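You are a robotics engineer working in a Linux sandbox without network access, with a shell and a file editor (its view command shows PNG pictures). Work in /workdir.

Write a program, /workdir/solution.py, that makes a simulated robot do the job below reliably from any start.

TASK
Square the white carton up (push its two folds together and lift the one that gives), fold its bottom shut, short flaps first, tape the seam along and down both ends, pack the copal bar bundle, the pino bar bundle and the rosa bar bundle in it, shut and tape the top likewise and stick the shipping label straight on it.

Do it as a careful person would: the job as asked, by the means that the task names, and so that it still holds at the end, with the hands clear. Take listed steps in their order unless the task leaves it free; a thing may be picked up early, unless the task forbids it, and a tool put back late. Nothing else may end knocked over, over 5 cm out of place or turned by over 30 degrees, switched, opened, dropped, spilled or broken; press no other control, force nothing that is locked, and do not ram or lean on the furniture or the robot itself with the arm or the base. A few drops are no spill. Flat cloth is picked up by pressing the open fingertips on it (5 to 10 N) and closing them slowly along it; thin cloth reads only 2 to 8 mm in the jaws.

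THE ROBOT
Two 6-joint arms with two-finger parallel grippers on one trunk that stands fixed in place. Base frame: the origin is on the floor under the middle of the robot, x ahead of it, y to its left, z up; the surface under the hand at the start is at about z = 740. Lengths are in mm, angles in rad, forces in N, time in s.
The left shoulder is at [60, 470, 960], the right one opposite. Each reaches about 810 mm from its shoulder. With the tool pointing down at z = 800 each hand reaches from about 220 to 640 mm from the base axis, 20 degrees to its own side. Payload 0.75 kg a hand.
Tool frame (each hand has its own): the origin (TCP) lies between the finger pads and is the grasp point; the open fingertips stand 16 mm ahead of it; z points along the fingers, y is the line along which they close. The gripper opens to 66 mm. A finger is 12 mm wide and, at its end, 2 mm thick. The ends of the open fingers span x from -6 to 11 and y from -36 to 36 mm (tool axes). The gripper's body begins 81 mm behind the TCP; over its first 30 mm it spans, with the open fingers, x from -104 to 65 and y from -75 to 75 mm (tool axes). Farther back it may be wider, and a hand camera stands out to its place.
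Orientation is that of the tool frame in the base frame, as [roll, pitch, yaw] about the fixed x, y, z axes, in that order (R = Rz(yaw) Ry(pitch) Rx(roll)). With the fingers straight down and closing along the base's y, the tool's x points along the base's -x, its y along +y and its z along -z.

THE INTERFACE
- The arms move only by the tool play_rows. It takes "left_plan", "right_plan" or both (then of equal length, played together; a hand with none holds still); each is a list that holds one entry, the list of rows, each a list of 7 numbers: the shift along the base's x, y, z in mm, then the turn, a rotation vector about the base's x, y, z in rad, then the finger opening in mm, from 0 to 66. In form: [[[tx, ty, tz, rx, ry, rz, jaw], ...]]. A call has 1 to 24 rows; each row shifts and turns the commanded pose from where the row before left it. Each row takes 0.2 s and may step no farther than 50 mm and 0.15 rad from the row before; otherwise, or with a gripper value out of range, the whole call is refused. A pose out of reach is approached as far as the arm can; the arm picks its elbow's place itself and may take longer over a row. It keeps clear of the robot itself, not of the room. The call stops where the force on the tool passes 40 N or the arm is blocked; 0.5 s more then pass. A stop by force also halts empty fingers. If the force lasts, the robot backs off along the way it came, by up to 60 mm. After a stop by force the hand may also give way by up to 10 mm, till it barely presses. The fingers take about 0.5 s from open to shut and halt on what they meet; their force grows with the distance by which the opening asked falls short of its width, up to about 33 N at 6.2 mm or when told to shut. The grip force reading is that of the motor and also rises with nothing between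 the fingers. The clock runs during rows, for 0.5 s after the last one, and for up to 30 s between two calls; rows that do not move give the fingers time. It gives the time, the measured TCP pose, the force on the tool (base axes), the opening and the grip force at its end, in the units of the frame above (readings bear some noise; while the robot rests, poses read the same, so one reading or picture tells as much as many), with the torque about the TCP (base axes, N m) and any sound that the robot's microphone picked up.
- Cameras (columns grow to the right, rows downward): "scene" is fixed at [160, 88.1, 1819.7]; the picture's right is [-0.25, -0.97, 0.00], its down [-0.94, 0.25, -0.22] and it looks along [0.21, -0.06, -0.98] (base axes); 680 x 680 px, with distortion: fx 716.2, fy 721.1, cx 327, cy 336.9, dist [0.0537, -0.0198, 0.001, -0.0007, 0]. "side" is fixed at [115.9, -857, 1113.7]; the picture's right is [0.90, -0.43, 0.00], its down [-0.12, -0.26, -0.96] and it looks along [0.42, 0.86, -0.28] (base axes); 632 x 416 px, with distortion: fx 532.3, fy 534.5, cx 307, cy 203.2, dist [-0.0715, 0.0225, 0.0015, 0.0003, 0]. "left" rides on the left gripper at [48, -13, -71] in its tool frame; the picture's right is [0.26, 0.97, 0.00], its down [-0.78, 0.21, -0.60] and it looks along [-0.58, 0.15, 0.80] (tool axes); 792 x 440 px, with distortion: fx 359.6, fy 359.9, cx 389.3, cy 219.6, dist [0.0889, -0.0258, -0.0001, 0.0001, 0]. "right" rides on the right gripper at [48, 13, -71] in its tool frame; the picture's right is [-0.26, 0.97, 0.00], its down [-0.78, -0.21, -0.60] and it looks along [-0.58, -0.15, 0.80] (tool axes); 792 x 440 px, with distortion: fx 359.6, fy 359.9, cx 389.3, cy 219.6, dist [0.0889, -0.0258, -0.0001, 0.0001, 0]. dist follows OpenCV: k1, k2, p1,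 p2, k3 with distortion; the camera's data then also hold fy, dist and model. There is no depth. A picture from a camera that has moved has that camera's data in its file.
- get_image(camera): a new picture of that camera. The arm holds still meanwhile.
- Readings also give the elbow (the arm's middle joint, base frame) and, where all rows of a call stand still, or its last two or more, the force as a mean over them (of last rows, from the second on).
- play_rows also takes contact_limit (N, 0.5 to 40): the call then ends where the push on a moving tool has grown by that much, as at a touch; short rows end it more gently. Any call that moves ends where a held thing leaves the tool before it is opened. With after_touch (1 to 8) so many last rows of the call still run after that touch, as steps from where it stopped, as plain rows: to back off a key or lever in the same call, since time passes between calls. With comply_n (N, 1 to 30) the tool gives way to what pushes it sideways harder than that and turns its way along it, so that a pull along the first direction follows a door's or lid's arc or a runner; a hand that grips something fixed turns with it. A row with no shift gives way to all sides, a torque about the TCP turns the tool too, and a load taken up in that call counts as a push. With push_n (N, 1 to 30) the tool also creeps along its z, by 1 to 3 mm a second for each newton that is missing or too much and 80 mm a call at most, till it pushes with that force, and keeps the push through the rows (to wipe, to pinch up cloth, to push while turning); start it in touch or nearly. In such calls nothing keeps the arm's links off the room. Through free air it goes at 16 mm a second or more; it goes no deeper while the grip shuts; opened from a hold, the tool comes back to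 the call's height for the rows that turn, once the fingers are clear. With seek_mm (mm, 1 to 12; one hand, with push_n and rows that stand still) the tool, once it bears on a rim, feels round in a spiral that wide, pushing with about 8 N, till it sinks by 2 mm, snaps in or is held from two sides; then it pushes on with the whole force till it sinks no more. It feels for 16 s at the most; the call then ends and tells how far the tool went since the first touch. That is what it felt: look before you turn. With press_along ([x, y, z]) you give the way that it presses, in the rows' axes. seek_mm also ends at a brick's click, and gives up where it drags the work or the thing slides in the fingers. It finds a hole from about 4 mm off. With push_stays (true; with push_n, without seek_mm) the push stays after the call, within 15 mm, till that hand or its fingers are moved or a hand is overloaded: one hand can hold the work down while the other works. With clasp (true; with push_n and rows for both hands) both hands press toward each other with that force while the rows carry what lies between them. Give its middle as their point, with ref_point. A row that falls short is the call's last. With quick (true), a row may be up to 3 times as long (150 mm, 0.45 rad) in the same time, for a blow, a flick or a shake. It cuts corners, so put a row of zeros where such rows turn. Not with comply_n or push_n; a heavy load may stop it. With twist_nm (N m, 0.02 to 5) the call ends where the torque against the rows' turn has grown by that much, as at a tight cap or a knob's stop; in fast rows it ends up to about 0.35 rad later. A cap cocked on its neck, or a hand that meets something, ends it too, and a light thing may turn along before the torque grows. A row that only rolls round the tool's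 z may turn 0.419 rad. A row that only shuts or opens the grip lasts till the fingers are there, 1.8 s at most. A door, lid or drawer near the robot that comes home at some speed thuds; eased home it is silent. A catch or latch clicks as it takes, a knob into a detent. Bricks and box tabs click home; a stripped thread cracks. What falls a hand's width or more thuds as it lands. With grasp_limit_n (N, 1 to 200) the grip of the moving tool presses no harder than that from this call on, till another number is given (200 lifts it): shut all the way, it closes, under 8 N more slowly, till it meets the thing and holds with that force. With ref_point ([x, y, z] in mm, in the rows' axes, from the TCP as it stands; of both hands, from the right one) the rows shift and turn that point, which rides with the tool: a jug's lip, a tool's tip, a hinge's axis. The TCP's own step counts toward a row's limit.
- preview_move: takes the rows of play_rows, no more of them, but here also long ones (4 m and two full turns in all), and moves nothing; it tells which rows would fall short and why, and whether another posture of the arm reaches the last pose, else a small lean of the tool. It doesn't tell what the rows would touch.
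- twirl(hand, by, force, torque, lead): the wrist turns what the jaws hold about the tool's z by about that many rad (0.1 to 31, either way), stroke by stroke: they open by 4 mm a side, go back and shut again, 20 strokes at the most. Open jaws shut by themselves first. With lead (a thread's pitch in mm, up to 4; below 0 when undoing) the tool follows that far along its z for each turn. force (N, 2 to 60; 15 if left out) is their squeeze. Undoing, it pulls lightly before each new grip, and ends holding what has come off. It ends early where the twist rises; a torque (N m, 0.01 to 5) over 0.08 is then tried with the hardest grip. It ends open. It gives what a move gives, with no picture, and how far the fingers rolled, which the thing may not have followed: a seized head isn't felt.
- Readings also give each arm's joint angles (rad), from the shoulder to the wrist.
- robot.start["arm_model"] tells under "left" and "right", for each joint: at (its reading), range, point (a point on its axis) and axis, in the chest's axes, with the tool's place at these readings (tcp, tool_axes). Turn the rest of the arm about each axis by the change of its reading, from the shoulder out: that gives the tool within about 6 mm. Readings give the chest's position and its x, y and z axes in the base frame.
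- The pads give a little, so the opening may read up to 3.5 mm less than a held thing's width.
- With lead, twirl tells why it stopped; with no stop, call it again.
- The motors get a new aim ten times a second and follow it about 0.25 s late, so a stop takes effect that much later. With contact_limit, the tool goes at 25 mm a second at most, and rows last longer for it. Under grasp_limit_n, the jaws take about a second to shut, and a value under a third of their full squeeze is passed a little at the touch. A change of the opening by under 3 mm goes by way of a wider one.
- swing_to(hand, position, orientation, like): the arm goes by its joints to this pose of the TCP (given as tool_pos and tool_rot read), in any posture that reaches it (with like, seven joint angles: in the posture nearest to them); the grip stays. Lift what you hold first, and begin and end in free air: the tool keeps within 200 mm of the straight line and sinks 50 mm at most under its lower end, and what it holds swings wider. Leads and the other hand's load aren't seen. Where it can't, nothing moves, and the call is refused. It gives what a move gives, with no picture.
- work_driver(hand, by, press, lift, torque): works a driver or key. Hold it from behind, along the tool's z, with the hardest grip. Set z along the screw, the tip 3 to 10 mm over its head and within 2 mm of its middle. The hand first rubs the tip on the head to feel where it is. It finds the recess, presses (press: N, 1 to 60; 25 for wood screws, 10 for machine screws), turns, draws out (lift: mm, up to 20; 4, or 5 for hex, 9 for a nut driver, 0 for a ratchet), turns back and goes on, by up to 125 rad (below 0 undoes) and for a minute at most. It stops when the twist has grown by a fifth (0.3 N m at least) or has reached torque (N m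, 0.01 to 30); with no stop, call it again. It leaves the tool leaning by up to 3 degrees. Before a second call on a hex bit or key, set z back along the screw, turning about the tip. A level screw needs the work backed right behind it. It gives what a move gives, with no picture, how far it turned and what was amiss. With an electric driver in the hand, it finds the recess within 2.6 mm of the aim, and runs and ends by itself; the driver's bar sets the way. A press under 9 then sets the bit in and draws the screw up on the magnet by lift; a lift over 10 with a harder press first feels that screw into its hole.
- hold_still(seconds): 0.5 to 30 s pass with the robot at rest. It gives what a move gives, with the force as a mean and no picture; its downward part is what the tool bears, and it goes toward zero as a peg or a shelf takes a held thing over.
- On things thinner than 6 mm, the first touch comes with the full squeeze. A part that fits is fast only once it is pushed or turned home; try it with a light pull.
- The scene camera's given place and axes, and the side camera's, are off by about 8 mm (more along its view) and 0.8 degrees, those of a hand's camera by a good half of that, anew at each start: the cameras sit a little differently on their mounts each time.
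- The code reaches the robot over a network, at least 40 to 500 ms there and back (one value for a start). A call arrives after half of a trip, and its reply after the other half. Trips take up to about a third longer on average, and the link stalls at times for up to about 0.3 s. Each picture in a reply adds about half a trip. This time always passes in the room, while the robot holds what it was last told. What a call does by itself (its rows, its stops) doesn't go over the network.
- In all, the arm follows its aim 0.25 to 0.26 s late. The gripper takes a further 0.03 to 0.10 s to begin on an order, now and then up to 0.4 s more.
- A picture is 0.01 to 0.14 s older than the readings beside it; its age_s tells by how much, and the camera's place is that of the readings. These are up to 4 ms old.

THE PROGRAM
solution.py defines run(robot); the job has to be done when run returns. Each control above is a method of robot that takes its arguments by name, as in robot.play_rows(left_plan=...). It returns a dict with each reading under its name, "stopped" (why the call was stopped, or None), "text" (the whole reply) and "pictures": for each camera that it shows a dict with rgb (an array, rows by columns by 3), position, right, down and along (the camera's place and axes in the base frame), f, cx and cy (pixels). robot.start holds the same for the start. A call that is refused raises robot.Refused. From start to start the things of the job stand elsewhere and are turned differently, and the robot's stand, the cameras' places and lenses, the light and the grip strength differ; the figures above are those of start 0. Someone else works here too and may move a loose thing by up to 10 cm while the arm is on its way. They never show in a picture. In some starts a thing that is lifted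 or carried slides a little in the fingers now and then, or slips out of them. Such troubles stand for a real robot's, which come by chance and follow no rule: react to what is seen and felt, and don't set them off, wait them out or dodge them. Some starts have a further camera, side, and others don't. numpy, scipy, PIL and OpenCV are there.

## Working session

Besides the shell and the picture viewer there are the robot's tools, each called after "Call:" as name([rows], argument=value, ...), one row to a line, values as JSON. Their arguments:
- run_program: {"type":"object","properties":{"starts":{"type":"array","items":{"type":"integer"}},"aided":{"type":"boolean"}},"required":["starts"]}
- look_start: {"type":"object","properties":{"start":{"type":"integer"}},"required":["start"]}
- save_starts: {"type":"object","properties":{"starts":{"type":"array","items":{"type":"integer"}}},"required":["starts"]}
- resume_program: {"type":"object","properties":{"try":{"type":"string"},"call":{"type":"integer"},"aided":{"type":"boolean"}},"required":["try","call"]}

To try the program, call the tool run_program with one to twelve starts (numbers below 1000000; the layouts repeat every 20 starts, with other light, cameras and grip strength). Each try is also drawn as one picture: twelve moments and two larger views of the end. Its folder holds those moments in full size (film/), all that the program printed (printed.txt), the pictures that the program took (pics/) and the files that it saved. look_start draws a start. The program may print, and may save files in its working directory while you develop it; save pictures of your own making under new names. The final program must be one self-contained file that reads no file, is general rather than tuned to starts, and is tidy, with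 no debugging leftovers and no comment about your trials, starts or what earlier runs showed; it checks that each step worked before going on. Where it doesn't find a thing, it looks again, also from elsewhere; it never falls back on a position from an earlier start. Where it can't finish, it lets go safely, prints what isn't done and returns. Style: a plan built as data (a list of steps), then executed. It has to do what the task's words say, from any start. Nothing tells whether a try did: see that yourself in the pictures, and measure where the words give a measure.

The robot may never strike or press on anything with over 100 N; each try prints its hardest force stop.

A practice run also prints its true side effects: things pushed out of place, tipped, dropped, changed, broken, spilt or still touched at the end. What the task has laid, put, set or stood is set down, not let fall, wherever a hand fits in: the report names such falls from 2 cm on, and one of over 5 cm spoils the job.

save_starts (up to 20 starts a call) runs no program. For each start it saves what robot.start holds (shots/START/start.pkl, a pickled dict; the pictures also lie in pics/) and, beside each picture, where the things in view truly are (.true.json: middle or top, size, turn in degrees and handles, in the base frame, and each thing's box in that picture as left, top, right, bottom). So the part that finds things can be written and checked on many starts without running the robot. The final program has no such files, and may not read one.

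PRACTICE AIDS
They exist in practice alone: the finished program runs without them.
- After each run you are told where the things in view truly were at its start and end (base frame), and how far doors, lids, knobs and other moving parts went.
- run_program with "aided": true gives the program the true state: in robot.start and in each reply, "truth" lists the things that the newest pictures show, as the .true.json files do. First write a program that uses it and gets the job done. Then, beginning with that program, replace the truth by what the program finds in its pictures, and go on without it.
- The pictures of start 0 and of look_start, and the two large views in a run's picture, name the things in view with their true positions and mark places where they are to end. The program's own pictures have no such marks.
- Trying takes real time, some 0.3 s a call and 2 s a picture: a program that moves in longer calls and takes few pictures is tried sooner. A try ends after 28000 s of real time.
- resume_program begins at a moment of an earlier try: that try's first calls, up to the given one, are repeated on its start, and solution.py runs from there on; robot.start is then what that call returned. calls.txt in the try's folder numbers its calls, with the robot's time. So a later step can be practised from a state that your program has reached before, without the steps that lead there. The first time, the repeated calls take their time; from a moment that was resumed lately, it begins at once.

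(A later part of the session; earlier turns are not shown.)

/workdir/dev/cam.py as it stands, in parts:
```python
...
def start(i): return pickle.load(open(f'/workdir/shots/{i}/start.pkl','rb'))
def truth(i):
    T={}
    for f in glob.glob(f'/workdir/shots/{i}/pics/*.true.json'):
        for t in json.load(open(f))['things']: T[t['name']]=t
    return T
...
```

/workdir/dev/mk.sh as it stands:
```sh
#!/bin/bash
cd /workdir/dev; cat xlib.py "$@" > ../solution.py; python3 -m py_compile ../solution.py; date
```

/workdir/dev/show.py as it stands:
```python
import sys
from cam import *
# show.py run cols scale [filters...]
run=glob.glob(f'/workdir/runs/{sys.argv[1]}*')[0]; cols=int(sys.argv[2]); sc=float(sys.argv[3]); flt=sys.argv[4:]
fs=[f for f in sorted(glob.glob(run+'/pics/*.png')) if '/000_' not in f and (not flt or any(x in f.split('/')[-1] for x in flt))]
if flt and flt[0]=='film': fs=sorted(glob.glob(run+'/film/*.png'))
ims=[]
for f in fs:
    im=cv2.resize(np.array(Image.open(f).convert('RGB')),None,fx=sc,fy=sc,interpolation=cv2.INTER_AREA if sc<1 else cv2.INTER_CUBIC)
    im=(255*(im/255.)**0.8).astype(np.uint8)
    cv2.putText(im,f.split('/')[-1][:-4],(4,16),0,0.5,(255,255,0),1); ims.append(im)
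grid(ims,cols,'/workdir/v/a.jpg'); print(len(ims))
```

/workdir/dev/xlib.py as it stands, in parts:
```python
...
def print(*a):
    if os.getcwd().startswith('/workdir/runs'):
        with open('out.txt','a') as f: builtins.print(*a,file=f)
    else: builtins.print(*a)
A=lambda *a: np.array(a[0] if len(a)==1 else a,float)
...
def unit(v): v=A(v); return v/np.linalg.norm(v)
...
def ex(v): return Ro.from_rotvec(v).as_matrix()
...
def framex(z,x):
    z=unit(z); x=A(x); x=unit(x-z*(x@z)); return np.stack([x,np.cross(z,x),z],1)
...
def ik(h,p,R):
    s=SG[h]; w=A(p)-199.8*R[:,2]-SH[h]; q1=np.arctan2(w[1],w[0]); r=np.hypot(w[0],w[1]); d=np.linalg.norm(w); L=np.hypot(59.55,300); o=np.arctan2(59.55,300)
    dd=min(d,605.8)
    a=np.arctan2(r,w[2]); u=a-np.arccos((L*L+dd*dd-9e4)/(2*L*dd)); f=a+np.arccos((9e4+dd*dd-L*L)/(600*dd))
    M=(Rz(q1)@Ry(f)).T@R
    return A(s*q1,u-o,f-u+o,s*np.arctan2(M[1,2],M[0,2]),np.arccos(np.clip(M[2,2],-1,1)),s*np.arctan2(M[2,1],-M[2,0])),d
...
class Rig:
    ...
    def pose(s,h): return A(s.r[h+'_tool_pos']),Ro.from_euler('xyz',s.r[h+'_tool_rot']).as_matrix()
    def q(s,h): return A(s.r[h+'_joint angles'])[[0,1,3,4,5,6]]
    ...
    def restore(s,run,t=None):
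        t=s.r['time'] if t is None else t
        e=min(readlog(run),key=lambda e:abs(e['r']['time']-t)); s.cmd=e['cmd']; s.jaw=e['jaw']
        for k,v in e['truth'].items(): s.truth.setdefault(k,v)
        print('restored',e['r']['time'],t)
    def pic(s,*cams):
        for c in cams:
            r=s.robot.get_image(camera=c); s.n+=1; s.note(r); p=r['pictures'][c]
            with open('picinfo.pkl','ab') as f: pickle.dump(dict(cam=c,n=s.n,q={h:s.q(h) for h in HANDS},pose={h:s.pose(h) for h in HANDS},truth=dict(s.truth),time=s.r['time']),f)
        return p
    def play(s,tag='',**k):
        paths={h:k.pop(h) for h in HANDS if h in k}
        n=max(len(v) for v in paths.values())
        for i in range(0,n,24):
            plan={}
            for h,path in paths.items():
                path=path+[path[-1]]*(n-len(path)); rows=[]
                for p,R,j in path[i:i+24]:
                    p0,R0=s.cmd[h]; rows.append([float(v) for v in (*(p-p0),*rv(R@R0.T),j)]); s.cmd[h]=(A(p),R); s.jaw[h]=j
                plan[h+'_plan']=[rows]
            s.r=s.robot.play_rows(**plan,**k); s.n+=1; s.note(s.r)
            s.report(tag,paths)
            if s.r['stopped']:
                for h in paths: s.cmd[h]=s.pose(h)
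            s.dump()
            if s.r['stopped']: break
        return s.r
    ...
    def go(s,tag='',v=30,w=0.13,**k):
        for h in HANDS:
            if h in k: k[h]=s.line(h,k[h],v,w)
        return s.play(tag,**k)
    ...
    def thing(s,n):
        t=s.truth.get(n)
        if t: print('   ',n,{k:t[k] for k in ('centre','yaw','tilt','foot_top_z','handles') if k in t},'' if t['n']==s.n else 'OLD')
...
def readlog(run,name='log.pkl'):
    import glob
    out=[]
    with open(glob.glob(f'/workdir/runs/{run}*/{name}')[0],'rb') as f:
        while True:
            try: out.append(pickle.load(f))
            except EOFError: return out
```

View /workdir/v/a.jpg

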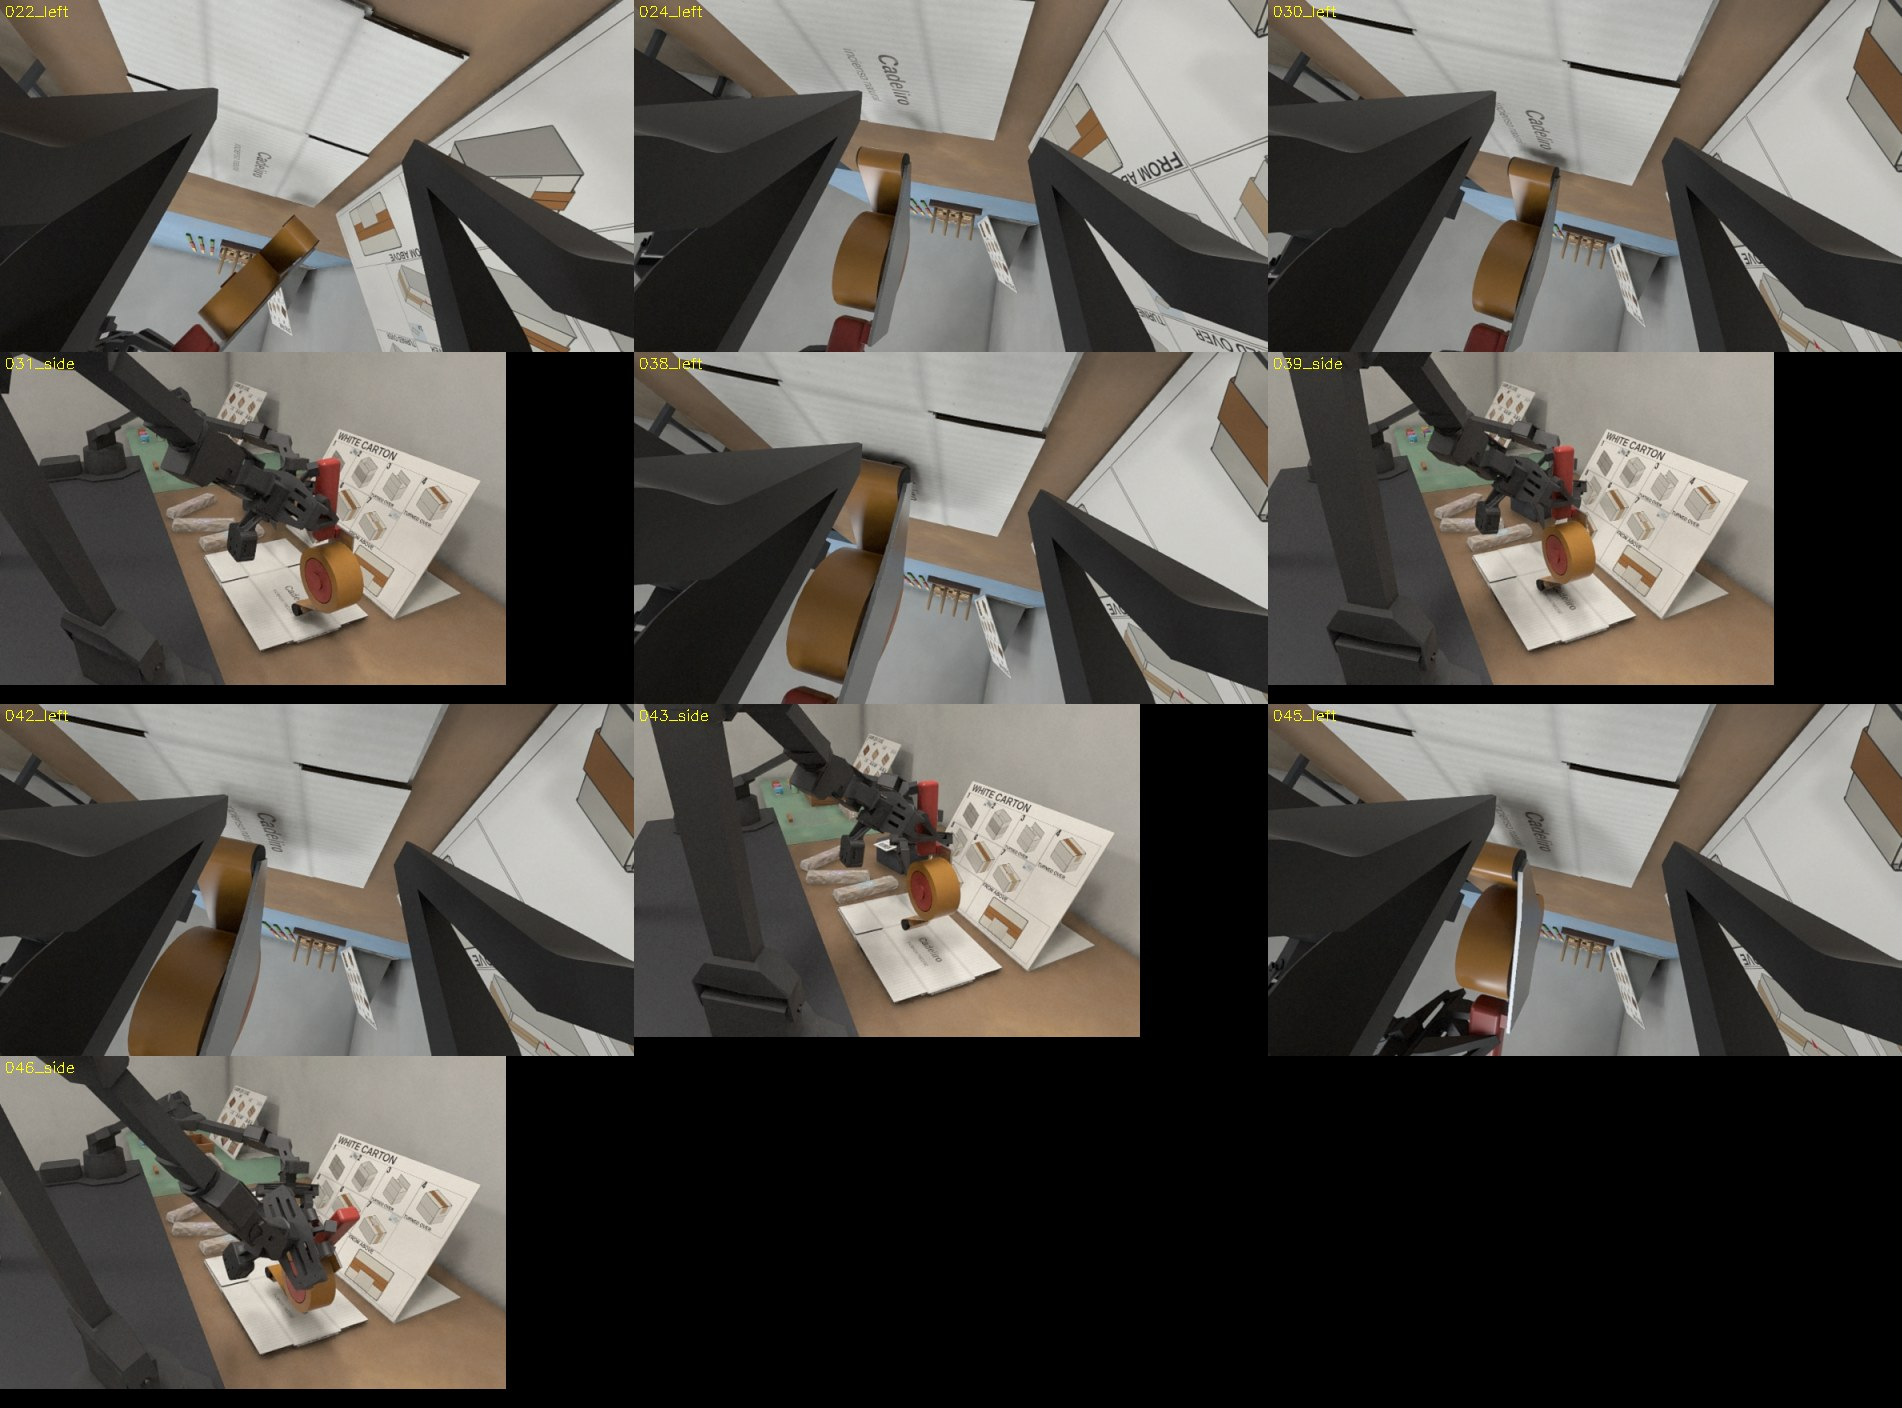

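```bash
cd /workdir/dev; python3 - <<'E'
from xlib import *
for run in ['003_start2','004']:
    L=readlog(run); prev={}
    for e in L:
        h='right'
        qm=A(e['r'][h+'_joint angles'])[[0,1,3,4,5,6]]; qc=ik(h,*e['cmd'][h])[0]
        if h in prev: print(e['r']['time'],'dq',((qc-prev[h])*1000).round().astype(int),'err',((qm-qc)*1000).round().astype(int),qm)
        prev[h]=qc
E
```

```text
5.7 dq [   0  173   38   98 -185 -141] err [ -6 -14 -18 -19  53  21] [ 0.1  0.4  2.1  0.5  0.8 -1.9]
7.5 dq [  0  41   1  27 -36 -35] err [ -6 -16 -18 -23  54  21] [ 0.1  0.4  2.1  0.6  0.7 -2. ]
9.2 dq [  0  20   0  14 -16 -17] err [ -6 -12 -17 -26  55  26] [ 0.1  0.5  2.1  0.6  0.7 -2. ]
10.8 dq [  0  23  -1  16 -18 -20] err [ -6 -14 -14 -22  51  25] [ 0.1  0.5  2.1  0.6  0.7 -2. ]
12.4 dq [  0  23  -2  17 -17 -21] err [ -6 -14 -12 -25  50  25] [ 0.1  0.5  2.1  0.6  0.7 -2. ]
15.2 dq [17 -5 -1 -1  0 18] err [-20 -11 -11 -24  50  19] [ 0.1  0.5  2.1  0.6  0.7 -2. ]
16.6 dq [17  1 -2  3 -4 13] err [-34 -12 -11 -34  52  32] [ 0.1  0.5  2.1  0.6  0.7 -2. ]
18.0 dq [17  1 -3  3 -4 14] err [ -9 -13  -9 -29  54  24] [ 0.2  0.5  2.1  0.6  0.7 -2. ]
19.4 dq [17  1 -3  3 -4 14] err [ -7 -14  -6 -28  53  23] [ 0.2  0.5  2.1  0.6  0.7 -2. ]
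20.8 dq [16  1 -3  2 -4 14] err [-10 -14  -5 -27  53  17] [ 0.2  0.5  2.1  0.6  0.7 -1.9]
23.6 dq [ -2 -46   3 -35  36  42] err [ -7  26 -10 -18  45  17] [ 0.2  0.5  2.   0.6  0.7 -1.9]
25.1 dq [  4 -28  -1 -20  23  29] err [ -9  22 -10 -15  47  14] [ 0.2  0.5  2.   0.6  0.7 -1.9]
26.6 dq [  6 -27  -2 -18  22  30] err [ -8  24  -9 -15  48  13] [ 0.2  0.4  2.   0.5  0.7 -1.8]
28.8 dq [  8 -25  -4 -17  22  31] err [-11  25  -8 -12  46   7] [ 0.2  0.4  2.   0.5  0.8 -1.8]
30.6 dq [ 24 -44 -13 -29  42  63] err [-8 20 -6 -8 48  8] [ 0.2  0.4  2.   0.5  0.8 -1.8]
32.8 dq [ 50 -49 -31 -35  53  99] err [ -8  25 -10  -3  47   4] [ 0.3  0.3  2.   0.5  0.9 -1.7]
35.7 dq [ 64 -24 -43 -26  38 100] err [-11  29 -11   3  46  -2] [ 0.3  0.3  2.   0.5  0.9 -1.6]
37.9 dq [ 71   1 -51 -20  21  96] err [ -8  26 -11   3  44  -2] [ 0.4  0.3  1.9  0.4  0.9 -1.5]
40.1 dq [ 72  25 -56 -15   4  87] err [-7  1 -9  7 45 -2] [ 0.5  0.3  1.9  0.4  0.9 -1.4]
42.8 dq [ 46  28 -38  -8  -6  51] err [-7 -8 -6 10 49 -6] [ 0.5  0.3  1.8  0.4  0.9 -1.3]
44.6 dq [ 42  36 -38  -5 -13  44] err [-8 -9 -6 10 51 -6] [ 0.6  0.4  1.8  0.4  0.9 -1.3]
48.8 dq [-247 -256   46  -32  278 -148] err [ -5  33 -19   8  49  -1] [ 0.3  0.1  1.8  0.4  1.2 -1.4]
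52.6 dq [0 0 0 0 0 0] err [ -5  31 -23   8  51  -1] [ 0.3  0.1  1.8  0.4  1.2 -1.4]
6.0 dq [-170  490 -312    0 -179 -118] err [-10 -27  11  24  28 -27] [-0.1  0.2  2.1  0.   0.8 -0. ]
8.4 dq [   0  184   25    0 -209    0] err [-12 -33   9  30  21 -37] [-0.1  0.4  2.1  0.   0.6 -0. ]
10.5 dq [0 0 0 0 0 0] err [-15 -33   9  40  17 -48] [-0.1  0.4  2.1  0.   0.6 -0. ]
13.3 dq [   0 -109   -7    0  117    0] err [-15  13  16  30  12 -37] [-0.1  0.4  2.1  0.   0.7 -0. ]
16.8 dq [   0 -304 -207    0  511    0] err [-15  26   5  21  18 -25] [-0.1  0.1  1.9  0.   1.2 -0. ]
20.5 dq [0 0 0 0 0 0] err [-15  24   3  21  18 -25] [-0.1  0.1  1.9  0.   1.2 -0. ]
24.0 dq [  916  -246   730 -2134  -117  -614] err [-2 32  0 20 -8  0] [ 0.9 -0.2  2.6 -2.1  1.1 -0.6]
27.4 dq [  0 207  50 -87 147 228] err [  0   2  -2  17 -19  -1] [ 0.9  0.   2.7 -2.2  1.2 -0.4]
```

```bash
cd /workdir/dev; python3 - <<'E'
s=open('xlib.py').read()
s=s.replace("                    p0,R0=s.cmd[h]; rows","""                    q,d=ik(h,p,R)
                    if d>598 or q[1]>1.2 or q[2]>3.05 or q[4]>2.15: print('  REACH',tag,h,p,q,d)
                    p0,R0=s.cmd[h]; rows""")
open('xlib.py','w').write(s)
E
cat > dry.py <<'E'
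import sys,os; sys.path.insert(0,'/workdir'); sys.path.insert(0,'/workdir/dev')
import solution as S, cam, numpy as np
os.makedirs('/tmp/dry',exist_ok=True); os.chdir('/tmp/dry')
class Fake:
    class Refused(Exception): pass
    def __init__(s,a,t=None):
        if len(a)>=3:
            L=S.readlog(a); e=L[-1] if t is None else min(L,key=lambda e:abs(e['r']['time']-float(t))); s.start=dict(e['r']); s.start['truth']=list(e['truth'].values()); s.cmd=dict(e['cmd'])
        else:
            s.start=cam.start(int(a)); s.start['truth']=list(cam.truth(int(a)).values()); s.start.pop('arm_model')
            s.cmd={h:(S.A(s.start[h+'_tool_pos']),S.Ro.from_euler('xyz',s.start[h+'_tool_rot']).as_matrix()) for h in S.HANDS}
        s.r=dict(s.start)
    def out(s):
        for h in S.HANDS:
            s.r[h+'_tool_pos']=s.cmd[h][0]; s.r[h+'_tool_rot']=S.Ro.from_matrix(s.cmd[h][1]).as_euler('xyz'); q=S.ik(h,*s.cmd[h])[0]; s.r[h+'_joint angles']=[q[0],q[1],0,*q[2:]]
            s.r[h+'_gripper_width']=q.round(1)
        return dict(s.r)
    def play_rows(s,**k):
        for h in S.HANDS:
            for r in k.get(h+'_plan',[[]])[0]:
                m=3 if k.get('quick') else 1
                assert np.linalg.norm(r[:3])<=50*m and np.linalg.norm(r[3:6])<=0.15*m and 0<=r[6]<=66,r
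                s.cmd[h]=(s.cmd[h][0]+r[:3],S.ex(r[3:6])@s.cmd[h][1]); n=len(k[h+'_plan'][0])
        s.r['time']+=n*.2+.9
        return s.out()
    def swing_to(s,hand,position,orientation,like=None):
        s.cmd[hand]=(S.A(position),S.Ro.from_euler('xyz',orientation).as_matrix()); s.r['time']+=3; return s.out()
    def hold_still(s,seconds): return s.out()
    def get_image(s,camera): return {'pictures':{camera:None},'truth':s.r['truth']}
S.Rig.thing=lambda *a:None; S.Rig.carton=lambda *a:None
S.run(Fake(*sys.argv[1:]))
E
cat > e3.py <<'E'
def run(robot):
    g=Rig(robot); G='red tape gun'; g.restore('004')
    pm,Rm=g.pose('right'); t=g.truth[G]; H=A(t['handles'][0]); al=np.radians(32)
    Rrel=framex([-np.sin(al),0,-np.cos(al)],[-np.cos(al),0,np.sin(al)]); roller=Rm.T@(H-pm)+Rrel@A(231,-21.5,0); print(roller)
    c=g.truth['white carton']; a=np.radians(c['yaw']); u=A(np.cos(a),np.sin(a),0); v=np.cross(Z,u); o=A(c['centre']); o[2]=751
    def at(x,z,lean):
        gx=-Z*np.cos(np.radians(lean))+u*np.sin(np.radians(lean)); gz=np.cross(-Z,u); Rg=framex(gz,gx); R=Rg@Rrel.T
        return (o+u*x+Z*(z+12)-R@roller,R)
    RL=framex(unit(u-.2*v)*1.1-Z,-Z); pl=o-u*60+v*80-16*RL[:,2]
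    g.go('hang',right=[at(210,70,0),at(210,30,0),3],left=[(pl+Z*80,RL,60),(pl+Z*10,RL,60),(pl-Z*14,RL,60,4)]); g.thing(G)
    def st(): g.thing(G); print('     ',g.r['right_ft_torque'],g.r.get('right_mean force'),g.truth['white carton']['centre'])
    for z in (0,-10):
        g.go(f'dn{z}',right=[at(210,z,0),3],v=6); st()
    for x in (195,160,110):
        g.go(f'x{x}',right=[at(x,-10,0),3],v=6); st()
    g.pic('left','side')
    g.go('up',right=[at(100,30,0),3],v=6); st()
    g.pic('left','side')
    g.go('tilt',right=[at(80,40,-30),3],v=10); st()
    g.pic('left','side')
    g.go('pull',right=[at(50,30,-45),3],v=10); st()
    g.pic('left')
    g.go('pull',right=[at(30,50,-65),3],v=10); st()
    g.pic('left')
    g.go('up',right=[at(60,120,0),3],v=15); st()
    g.pic('left','side')
E
./mk.sh e3.py; python3 dry.py 004
```

```text
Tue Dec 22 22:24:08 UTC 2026
restored 27.4 27.4
[-175.8  -24.3   94.8]
30.5 hang | l [457 -19 748] e[0 0 0] r[0 0 0] F[-3  2  0] w[ 0.7  1.1  1.1  1.1  0.8 -1.8] | r [ 398 -327  992] e[0 0 0] r[0 0 0] F[ 1  0 -2] w[ 0.7 -0.3  2.5 -1.4  0.5 -1.3] 
33.0 dn0 | r [ 398 -327  962] e[0 0 0] r[0 0 0] F[ 1  0 -2] w[ 0.7 -0.2  2.5 -1.7  0.5 -1.1] 
      [0.08, 0.26, 0.02] None [377.0, -93.0, 742.0]
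34.9 dn-10 | r [ 398 -327  952] e[0 0 0] r[0 0 0] F[ 1  0 -2] w[ 0.7 -0.2  2.5 -1.7  0.5 -1. ] 
      [0.08, 0.26, 0.02] None [377.0, -93.0, 742.0]
37.0 x195 | r [ 397 -312  952] e[0 0 0] r[0 0 0] F[ 1  0 -2] w[ 0.7 -0.2  2.5 -1.7  0.6 -1. ] 
      [0.08, 0.26, 0.02] None [377.0, -93.0, 742.0]
39.7 x160 | r [ 396 -277  952] e[0 0 0] r[0 0 0] F[ 1  0 -2] w[ 0.8 -0.1  2.4 -1.6  0.7 -1. ] 
      [0.08, 0.26, 0.02] None [377.0, -93.0, 742.0]
43.0 x110 | r [ 394 -227  952] e[0 0 0] r[0 0 0] F[ 1  0 -2] w[ 1.   0.   2.3 -1.5  0.7 -1.1] 
      [0.08, 0.26, 0.02] None [377.0, -93.0, 742.0]
45.9 up | r [ 394 -217  992] e[0 0 0] r[0 0 0] F[ 1  0 -2] w[ 1.  -0.   2.2 -1.3  0.8 -1.3] 
      [0.08, 0.26, 0.02] None [377.0, -93.0, 742.0]
49.2 tilt | r [ 397 -293  963] e[0 0 0] r[0 0 0] F[ 1  0 -2] w[ 0.6 -0.2  2.6 -2.4  0.4  0. ] 
      [0.08, 0.26, 0.02] None [377.0, -93.0, 742.0]
51.7 pull | r [ 397 -301  917] e[0 0 0] r[0 0 0] F[ 1  0 -2] w[ 0.5 -0.   2.7 -3.1  0.7  0.8] 
      [0.08, 0.26, 0.02] None [377.0, -93.0, 742.0]
54.2 pull | r [ 397 -313  875] e[0 0 0] r[0 0 0] F[ 1  0 -2] w[0.3 0.4 2.7 2.9 1.3 1.2] 
      [0.08, 0.26, 0.02] None [377.0, -93.0, 742.0]
59.1 up | r [ 393 -177 1082] e[0 0 0] r[0 0 0] F[ 1  0 -2] w[ 1.1 -0.1  1.9 -1.1  1.  -1.6] 
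      [0.08, 0.26, 0.02] None [377.0, -93.0, 742.0]
```

```bash
cd /workdir/dev; python3 - <<'E'
s=open('e3.py').read()
s=s.replace("at(50,30,-45)","at(40,10,-38)").replace("""    g.go('pull',right=[at(30,50,-65),3],v=10); st()
    g.pic('left')
""","").replace("at(60,120,0)","at(60,160,0)")
open('e3.py','w').write(s)
E
./mk.sh e3.py; python3 dry.py 004 | tail -4
```

```text
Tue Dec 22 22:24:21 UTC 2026
51.9 pull | r [ 396 -274  915] e[0 0 0] r[0 0 0] F[ 1  0 -2] w[ 0.6  0.   2.6 -2.8  0.6  0.6] 
      [0.08, 0.26, 0.02] None [377.0, -93.0, 742.0]
56.6 up | r [ 393 -177 1122] e[0 0 0] r[0 0 0] F[ 1  0 -2] w[ 1.1 -0.1  1.8 -1.   1.  -1.8] 
      [0.08, 0.26, 0.02] None [377.0, -93.0, 742.0]
```

Call:
resume_program(try="004_start4", call=17, aided=true)

```text
start 4: the program ran to its end; ended at 60 s after 19 calls; force stops 0; side effects: order carton left top is still touched; order gun is still touched; order carton leaflet is still touched; picture: runs/006_start4/film.png
truly, at the start (base frame, mm): white carton middle [377.0, -93.0, 742.0], turned -88.0 degrees; copal bar bundle middle [352.0, 61.0, 753.0], turned -81.0 degrees; white carton inside top [335.0, -95.0, 808.0], turned -88.0 degrees; pino bar bundle middle [299.0, 151.0, 753.0], turned -110.0 degrees; rosa bar bundle middle [296.0, 290.0, 753.0], turned 119.0 degrees; shipping label middle [471.0, 183.0, 815.0], turned -72.0 degrees; label feeder middle [507.0, 195.0, 777.0], turned -72.0 degrees; white carton left bottom flap middle [298.0, -56.0, 748.0], turned to 0.0 degrees (shut 90.0, open 0.0); white carton front bottom flap middle [296.0, -96.0, 742.0], turned to 0.0 degrees (shut 90.0, open 0.0); white carton left wall middle [376.0, -53.0, 748.0], turned to 2.0 degrees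 (shut 90.0, open 0.0); white carton left top flap middle [453.0, -50.0, 748.0], turned to 0.0 degrees (shut 90.0, open 0.0); white carton back bottom flap middle [302.0, -226.0, 750.0], turned to 0.0 degrees (shut 90.0, open 0.0); white carton front top flap middle [459.0, -90.0, 742.0], turned to 0.0 degrees (shut 90.0, open 0.0); white carton back wall middle [383.0, -223.0, 750.0], turned to 178.0 degrees (shut 90.0, open 0.0); white carton right bottom flap middle [307.0, -266.0, 744.0], turned to -0.0 degrees (shut 90.0, open 0.0); white carton right wall middle [384.0, -263.0, 744.0], turned to 2.0 degrees (shut 90.0, open 0.0)
truly, at the end (base frame, mm): white carton middle [377.0, -93.0, 742.0], turned -88.0 degrees; copal bar bundle middle [352.0, 61.0, 753.0], turned -81.0 degrees; white carton inside top [335.0, -95.0, 809.0], turned -88.0 degrees; pino bar bundle middle [299.0, 151.0, 753.0], turned -110.0 degrees; rosa bar bundle middle [296.0, 290.0, 753.0], turned 119.0 degrees; shipping label middle [471.0, 183.0, 815.0], turned -72.0 degrees; white carton left top flap middle [453.0, -50.0, 748.0], turned to 0.4 degrees (shut 90.0, open 0.0); white carton front top flap middle [459.0, -90.0, 742.0], turned to 0.0 degrees (shut 90.0, open 0.0); red tape gun middle [385.0, -187.0, 1053.0], turned 9.0 degrees; white carton left wall middle [376.0, -53.0, 748.0], turned to 2.0 degrees (shut 90.0, open 0.0); white carton left bottom flap middle [298.0, -56.0, 748.0], turned to 0.0 degrees (shut 90.0, open 0.0); white carton front bottom flap middle [296.0, -96.0, 742.0], turned to 0.1 degrees (shut 90.0, open 0.0); leaflet middle [628.0, -122.0, 873.0], turned -86.0 degrees; white carton back top flap middle [464.0, -219.0, 750.0], turned to 0.0 degrees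 (shut 90.0, open 0.0); label feeder middle [507.0, 195.0, 777.0], turned -72.0 degrees; white carton back wall middle [383.0, -223.0, 750.0], turned to 178.0 degrees (shut 90.0, open 0.0)
truly, parts that move: white carton left bottom flap turns from 90 (shut) to 0 (open) degrees: 0 at the start, 0 to 0 on the way, 0 at the end; white carton front bottom flap turns from 90 (shut) to 0 (open) degrees: 0 at the start, 0 to 0.1 on the way, 0.1 at the end; white carton left wall turns from 90 (shut) to 0 (open) degrees: 2 at the start, 2 to 2 on the way, 2 at the end; white carton left top flap turns from 90 (shut) to 0 (open) degrees: 0 at the start, 0 to 0.4 on the way, 0.4 at the end; white carton back bottom flap turns from 90 (shut) to 0 (open) degrees: 0 at the start, 0 to 0 on the way, 0 at the end; white carton front top flap turns from 90 (shut) to 0 (open) degrees: 0 at the start, 0 to 0.1 on the way, 0 at the end; white carton back wall turns from 90 (shut) to 0 (open) degrees: 178 at the start, 178 to 178 on the way, 178 at the end; white carton right bottom flap turns from 90 (shut) to 0 (open) degrees: -0 at the start, -0 to -0 on the way, 0 at the end
```

```bash
cd /workdir/dev; cat ../runs/006*/out.txt; python3 show.py 006 3 0.8
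```

```text
restored 27.4 28.4
[-175.4  -24.8   94.5]
31.5 hang | l [453 -16 752] e[-4  2  4] r[0 2 0] F[-4  4  4] w60.0 | r [ 396 -328  990] e[-2  0 -2] r[ 0  1 -1] F[-1  1 -2] w21.7 
    red tape gun {'centre': [389.0, -338.0, 929.0], 'yaw': 1.0, 'tilt': 92, 'foot_top_z': [774.0, 1083.0], 'handles': [[385.0, -321.0, 1022.0]]} 
33.9 dn0 | r [ 399 -326  967] e[1 2 5] r[ 1 -1  0] F[-1  0  7] w21.7 
    red tape gun {'centre': [391.0, -335.0, 904.0], 'yaw': 27.0, 'tilt': 92, 'foot_top_z': [749.0, 1060.0], 'handles': [[386.0, -320.0, 998.0]]} 
      [0.26, 0.15, 0.01] [0.2, -0.26, 6.48] [377.0, -93.0, 742.0]
35.6 dn-10 | r [ 402 -325  966] e[ 4  2 14] r[ 2 -2  0] F[ 0 -1 14] w21.7 
    red tape gun {'centre': [392.0, -334.0, 902.0], 'yaw': 60.0, 'tilt': 91, 'foot_top_z': [746.0, 1059.0], 'handles': [[389.0, -320.0, 996.0]]} 
      [0.44, 0.16, 0.02] [0.94, -1.51, 13.28] [377.0, -93.0, 743.0]
37.6 x195 | r [ 400 -315  965] e[ 3 -3 13] r[ 2 -2 -1] F[ 0 -4 12] w21.7 
    red tape gun {'centre': [389.0, -324.0, 902.0], 'yaw': 88.0, 'tilt': 90, 'foot_top_z': [746.0, 1058.0], 'handles': [[388.0, -310.0, 996.0]]} 
      [0.43, 0.0, 0.08] [-0.94, -4.37, 14.32] [377.0, -93.0, 743.0]
40.1 x160 | r [ 399 -280  965] e[ 2 -2 13] r[ 2 -2 -1] F[-1 -5 14] w21.8 
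    red tape gun {'centre': [387.0, -288.0, 902.0], 'yaw': 95.0, 'tilt': 90, 'foot_top_z': [746.0, 1059.0], 'handles': [[387.0, -275.0, 996.0]]} 
      [0.49, 0.12, 0.04] [-1.59, -4.73, 14.59] [377.0, -93.0, 743.0]
43.3 x110 | r [ 397 -229  965] e[ 2 -2 13] r[ 2 -1 -1] F[-1 -5 14] w21.8 
    red tape gun {'centre': [385.0, -237.0, 902.0], 'yaw': 100.0, 'tilt': 90, 'foot_top_z': [746.0, 1059.0], 'handles': [[385.0, -224.0, 997.0]]} 
      [0.49, 0.05, 0.09] [-1.43, -4.38, 14.07] [377.0, -93.0, 742.0]
46.8 up | r [ 392 -220  970] e[ -2  -3 -22] r[-2  2  0] F[ 0  0 -6] w21.8 
    red tape gun {'centre': [380.0, -232.0, 910.0], 'yaw': -163.0, 'tilt': 88, 'foot_top_z': [755.0, 1065.0], 'handles': [[382.0, -214.0, 1003.0]]} 
      [0.13, 0.0, 0.06] [0.24, -0.78, -6.62] [377.0, -93.0, 742.0]
50.7 tilt | r [ 396 -292  948] e[ -1   1 -14] r[-2  2  0] F[ 3  3 -6] w21.7 
    red tape gun {'centre': [378.0, -278.0, 883.0], 'yaw': 99.0, 'tilt': 88, 'foot_top_z': [717.0, 1049.0], 'handles': [[384.0, -306.0, 974.0]]} 
      [-0.08, -0.1, -0.07] [2.57, 2.74, -5.48] [377.0, -93.0, 742.0]
54.0 pull | r [ 396 -275  912] e[ 0  0 -2] r[0 1 0] F[0 0 0] w21.7 
    red tape gun {'centre': [380.0, -254.0, 848.0], 'yaw': 95.0, 'tilt': 88, 'foot_top_z': [687.0, 1009.0], 'handles': [[385.0, -296.0, 933.0]]} 
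      [0.16, 0.08, 0.06] [0.26, -0.35, 0.38] [377.0, -93.0, 742.0]
59.0 up | r [ 391 -177 1111] e[ -2   0 -11] r[0 1 0] F[-2 -3 -5] w21.7 
    red tape gun {'centre': [385.0, -187.0, 1053.0], 'yaw': 7.0, 'tilt': 91, 'foot_top_z': [899.0, 1207.0], 'handles': [[382.0, -170.0, 1147.0]]} 
      [0.13, -0.03, 0.08] [-1.46, -3.02, -5.46] [377.0, -93.0, 742.0]
10
```

View /workdir/v/a.jpg

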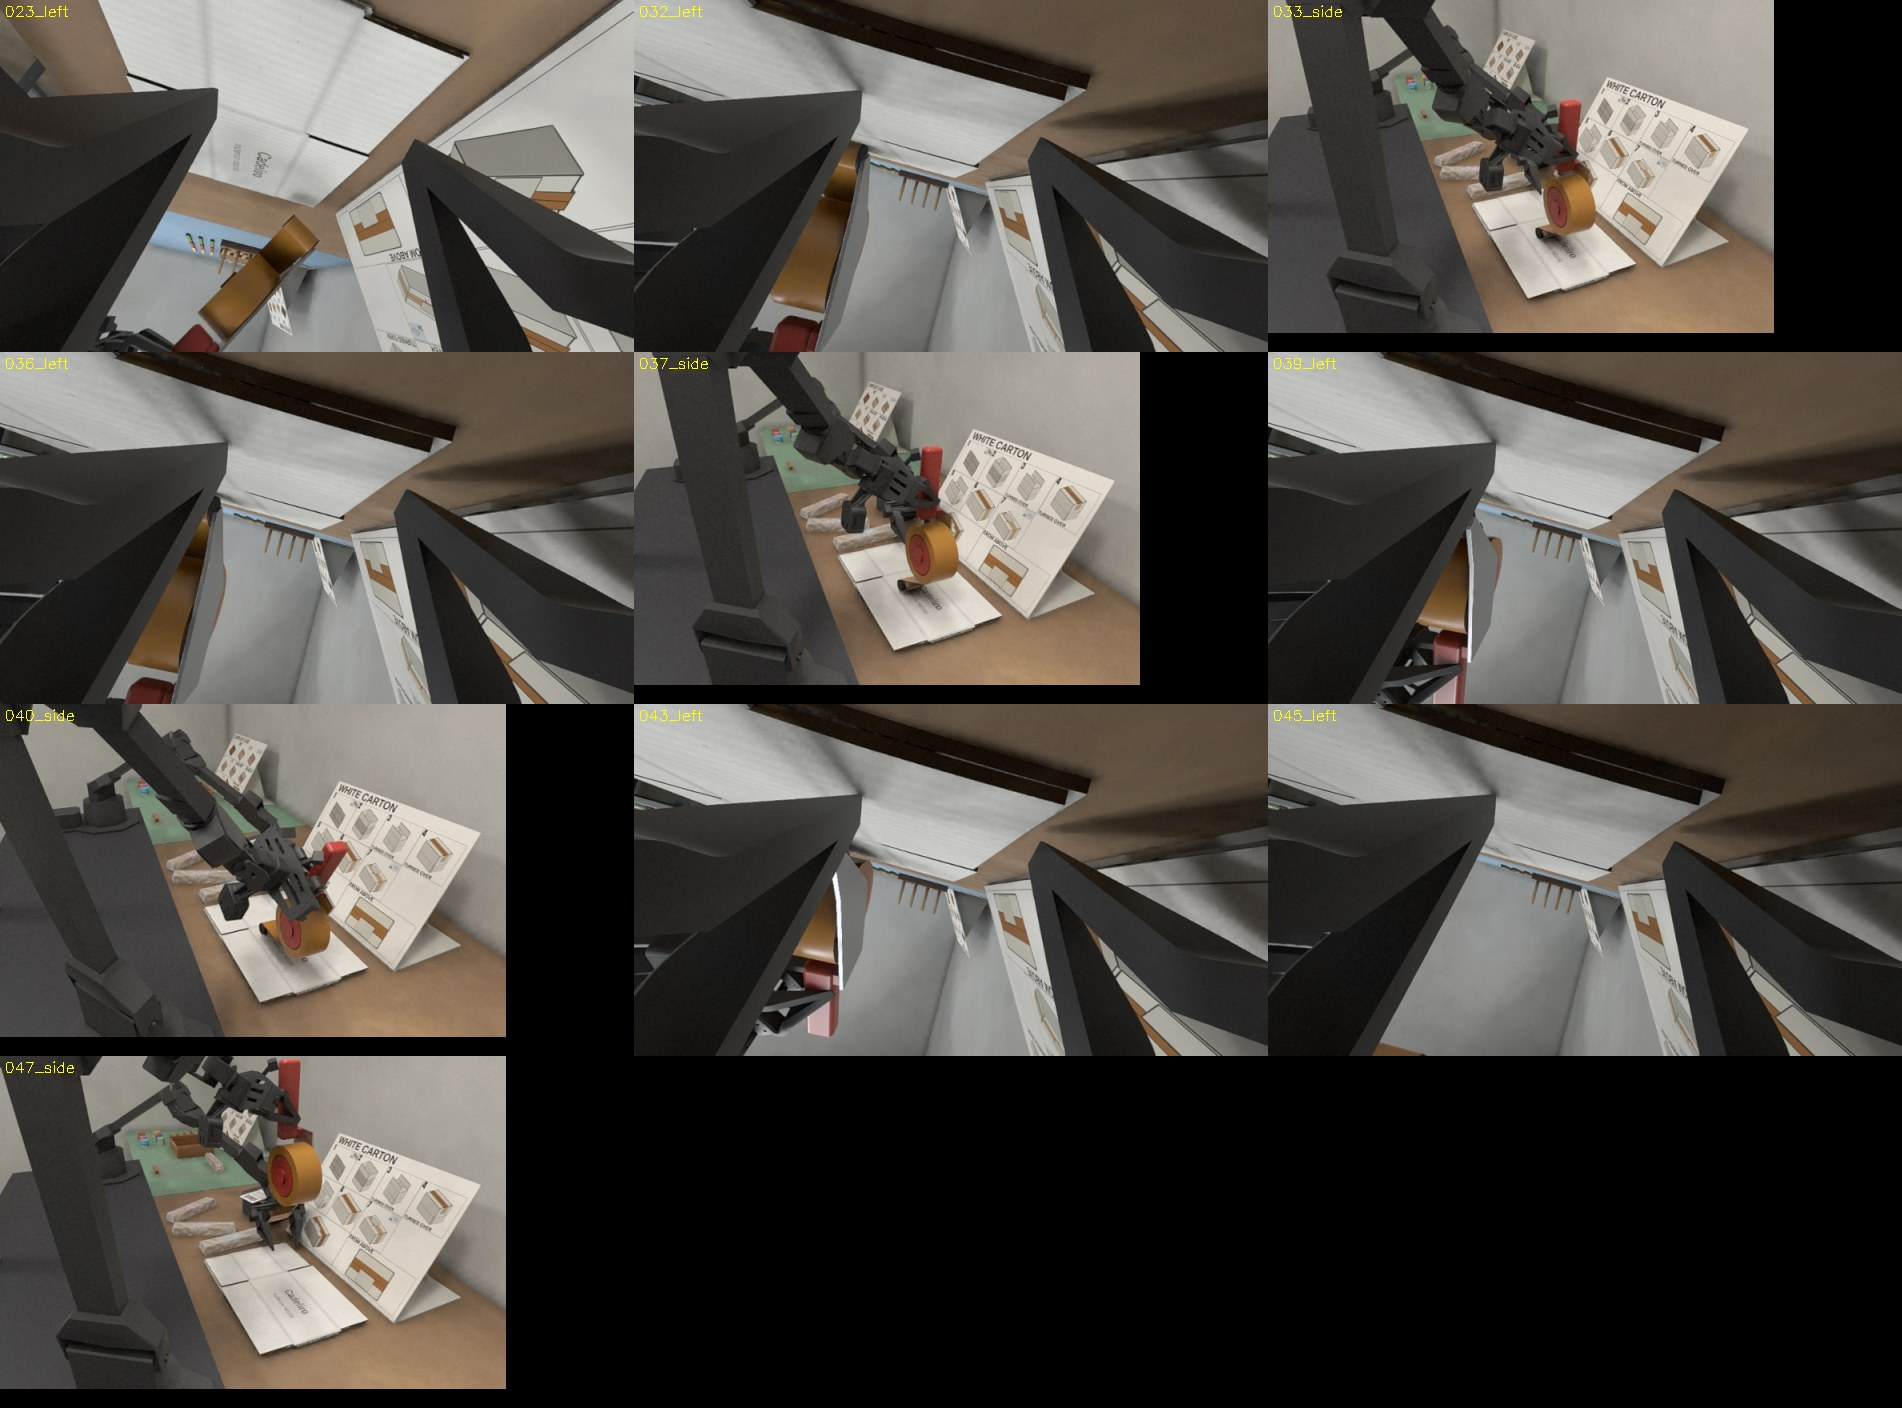

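```bash
cd /workdir/dev; cat > e4.py <<'E'
def run(robot):
    g=Rig(robot); G='red tape gun'; g.restore('004')
    pm,Rm=g.pose('right'); t=g.truth[G]; H=A(t['handles'][0]); al=np.radians(32)
    Rrel=framex([-np.sin(al),0,-np.cos(al)],[-np.cos(al),0,np.sin(al)]); roller=Rm.T@(H-pm)+Rrel@A(231,-21.5,0); print(roller)
    c=g.truth['white carton']; a=np.radians(c['yaw']); u=A(np.cos(a),np.sin(a),0); v=np.cross(Z,u); o=A(c['centre']); o[2]=751
    def at(x,z,lean,y=0):
        gx=-Z*np.cos(np.radians(lean))+u*np.sin(np.radians(lean)); gz=np.cross(-Z,u); Rg=framex(gz,gx); R=Rg@Rrel.T
        return (o+u*x+v*y+Z*(z+12)-R@roller,R)
    def st(): g.thing(G); print('     ',g.r['right_ft_torque'],g.r.get('right_mean force'),g.truth['white carton']['centre'])
    g.go('hang',right=[at(210,70,0),at(100,40,0),at(100,0,0)+(0,4),4]); st()
    g.go('rev',right=[at(200,0,0),2],v=10); st(); g.pic('left')
    g.go('lean',right=[at(200,50,0),at(220,50,35),at(220,-5,35)+(0,5),4]); st()
    g.go('fwd',right=[at(140,-5,35),2],v=10); st(); g.pic('side')
    g.go('flap',right=[at(140,50,35),at(200,50,0,95),at(200,0,0,95)+(0,5),4]); st()
    g.go('fwd',right=[at(100,0,0,95),2],v=10); st(); g.pic('side')
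    g.go('tail',right=[at(100,50,0,95),at(60,50,-43,40),at(60,-5,-43,40)+(0,5),4]); st(); g.pic('left')
    g.go('fwd',right=[at(0,-5,-43,40),2],v=10); st(); g.pic('left')
    g.go('up',right=[at(0,60,-20,40),2],v=10); st(); g.pic('left','side')
E
./mk.sh e4.py; python3 dry.py 004 | grep -v '^   ' | cut -c1-130
```

```text
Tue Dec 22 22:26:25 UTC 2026
restored 27.4 27.4
[-175.8  -24.3   94.8]
31.7 hang | r [ 394 -217  962] e[0 0 0] r[0 0 0] F[ 1  0 -2] w[ 1.   0.   2.2 -1.4  0.8 -1.1] 
35.0 rev | r [ 398 -317  962] e[0 0 0] r[0 0 0] F[ 1  0 -2] w[ 0.7 -0.2  2.5 -1.6  0.6 -1.1] 
39.1 lean | r [ 394 -218  935] e[0 0 0] r[0 0 0] F[ 1  0 -2] w[ 1.1  0.3  2.1 -1.4  1.1 -1.6] 
42.0 fwd | r [ 391 -138  935] e[0 0 0] r[0 0 0] F[ 1  0 -2] w[ 1.2  0.4  1.8 -1.3  1.2 -1.7] 
46.5 flap | r [ 493 -313  962] e[0 0 0] r[0 0 0] F[ 1  0 -2] w[ 0.5  0.   2.2 -1.7  0.4 -1.1] 
49.8 fwd | r [ 489 -213  962] e[0 0 0] r[0 0 0] F[ 1  0 -2] w[ 0.8  0.2  2.  -1.5  0.6 -1.3] 
54.1 tail | r [ 437 -305  887] e[0 0 0] r[0 0 0] F[ 1  0 -2] w[0.4 0.2 2.6 3.1 0.8 0.9] 
56.6 fwd | r [ 435 -245  887] e[0 0 0] r[0 0 0] F[ 1  0 -2] w[ 0.6  0.2  2.5 -2.9  0.7  0.7] 
60.7 up | r [ 433 -182 1002] e[0 0 0] r[0 0 0] F[ 1  0 -2] w[ 0.9  0.   2.1 -1.5  0.5 -0.9] 
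```

Call:
resume_program(try="004_start4", call=17, aided=true)

```text
start 4: the program ran to its end; ended at 62 s after 16 calls; force stops 0; side effects: order gun is still touched; picture: runs/007_start4/film.png
truly, at the start (base frame, mm): white carton middle [377.0, -93.0, 742.0], turned -88.0 degrees; copal bar bundle middle [352.0, 61.0, 753.0], turned -81.0 degrees; white carton inside top [335.0, -95.0, 808.0], turned -88.0 degrees; pino bar bundle middle [299.0, 151.0, 753.0], turned -110.0 degrees; rosa bar bundle middle [296.0, 290.0, 753.0], turned 119.0 degrees; shipping label middle [471.0, 183.0, 815.0], turned -72.0 degrees; label feeder middle [507.0, 195.0, 777.0], turned -72.0 degrees; white carton left bottom flap middle [298.0, -56.0, 748.0], turned to 0.0 degrees (shut 90.0, open 0.0); white carton front bottom flap middle [296.0, -96.0, 742.0], turned to 0.0 degrees (shut 90.0, open 0.0); white carton left wall middle [376.0, -53.0, 748.0], turned to 2.0 degrees (shut 90.0, open 0.0); white carton left top flap middle [453.0, -50.0, 748.0], turned to 0.0 degrees (shut 90.0, open 0.0); white carton back bottom flap middle [302.0, -226.0, 750.0], turned to 0.0 degrees (shut 90.0, open 0.0); white carton front top flap middle [459.0, -90.0, 742.0], turned to 0.0 degrees (shut 90.0, open 0.0); white carton back wall middle [383.0, -223.0, 750.0], turned to 178.0 degrees (shut 90.0, open 0.0); white carton right bottom flap middle [307.0, -266.0, 744.0], turned to -0.0 degrees (shut 90.0, open 0.0); white carton right wall middle [384.0, -263.0, 744.0], turned to 2.0 degrees (shut 90.0, open 0.0)
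truly, at the end (base frame, mm): white carton middle [377.0, -93.0, 742.0], turned -88.0 degrees; copal bar bundle middle [352.0, 61.0, 753.0], turned -81.0 degrees; white carton inside top [335.0, -95.0, 808.0], turned -88.0 degrees; pino bar bundle middle [299.0, 151.0, 753.0], turned -110.0 degrees; rosa bar bundle middle [296.0, 290.0, 753.0], turned 119.0 degrees; shipping label middle [471.0, 183.0, 815.0], turned -72.0 degrees; red tape gun middle [428.0, -169.0, 983.0], turned 85.0 degrees; white carton left wall middle [376.0, -53.0, 748.0], turned to 2.0 degrees (shut 90.0, open 0.0); white carton left top flap middle [453.0, -50.0, 748.0], turned to 0.0 degrees (shut 90.0, open 0.0); white carton left bottom flap middle [298.0, -56.0, 748.0], turned to 0.0 degrees (shut 90.0, open 0.0); white carton front top flap middle [459.0, -89.0, 742.0], turned to 0.1 degrees (shut 90.0, open 0.0); label feeder middle [507.0, 195.0, 777.0], turned -72.0 degrees; white carton front bottom flap middle [296.0, -96.0, 742.0], turned to 0.1 degrees (shut 90.0, open 0.0); leaflet middle [627.0, -122.0, 873.0], turned -86.0 degrees; white carton back wall middle [383.0, -223.0, 750.0], turned to 178.0 degrees (shut 90.0, open 0.0); white carton back top flap middle [464.0, -219.0, 750.0], turned to 0.6 degrees (shut 90.0, open 0.0)
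truly, parts that move: white carton left bottom flap turns from 90 (shut) to 0 (open) degrees: 0 at the start, 0 to 0 on the way, 0 at the end; white carton front bottom flap turns from 90 (shut) to 0 (open) degrees: 0 at the start, 0 to 0.1 on the way, 0.1 at the end; white carton left wall turns from 90 (shut) to 0 (open) degrees: 2 at the start, 2 to 2 on the way, 2 at the end; white carton left top flap turns from 90 (shut) to 0 (open) degrees: 0 at the start, 0 to 0 on the way, 0 at the end; white carton back bottom flap turns from 90 (shut) to 0 (open) degrees: 0 at the start, 0 to 0 on the way, 0 at the end; white carton front top flap turns from 90 (shut) to 0 (open) degrees: 0 at the start, 0 to 0.1 on the way, 0.1 at the end; white carton back wall turns from 90 (shut) to 0 (open) degrees: 178 at the start, 178 to 178 on the way, 178 at the end; white carton right bottom flap turns from 90 (shut) to 0 (open) degrees: -0 at the start, -0 to -0 on the way, -0 at the end
```

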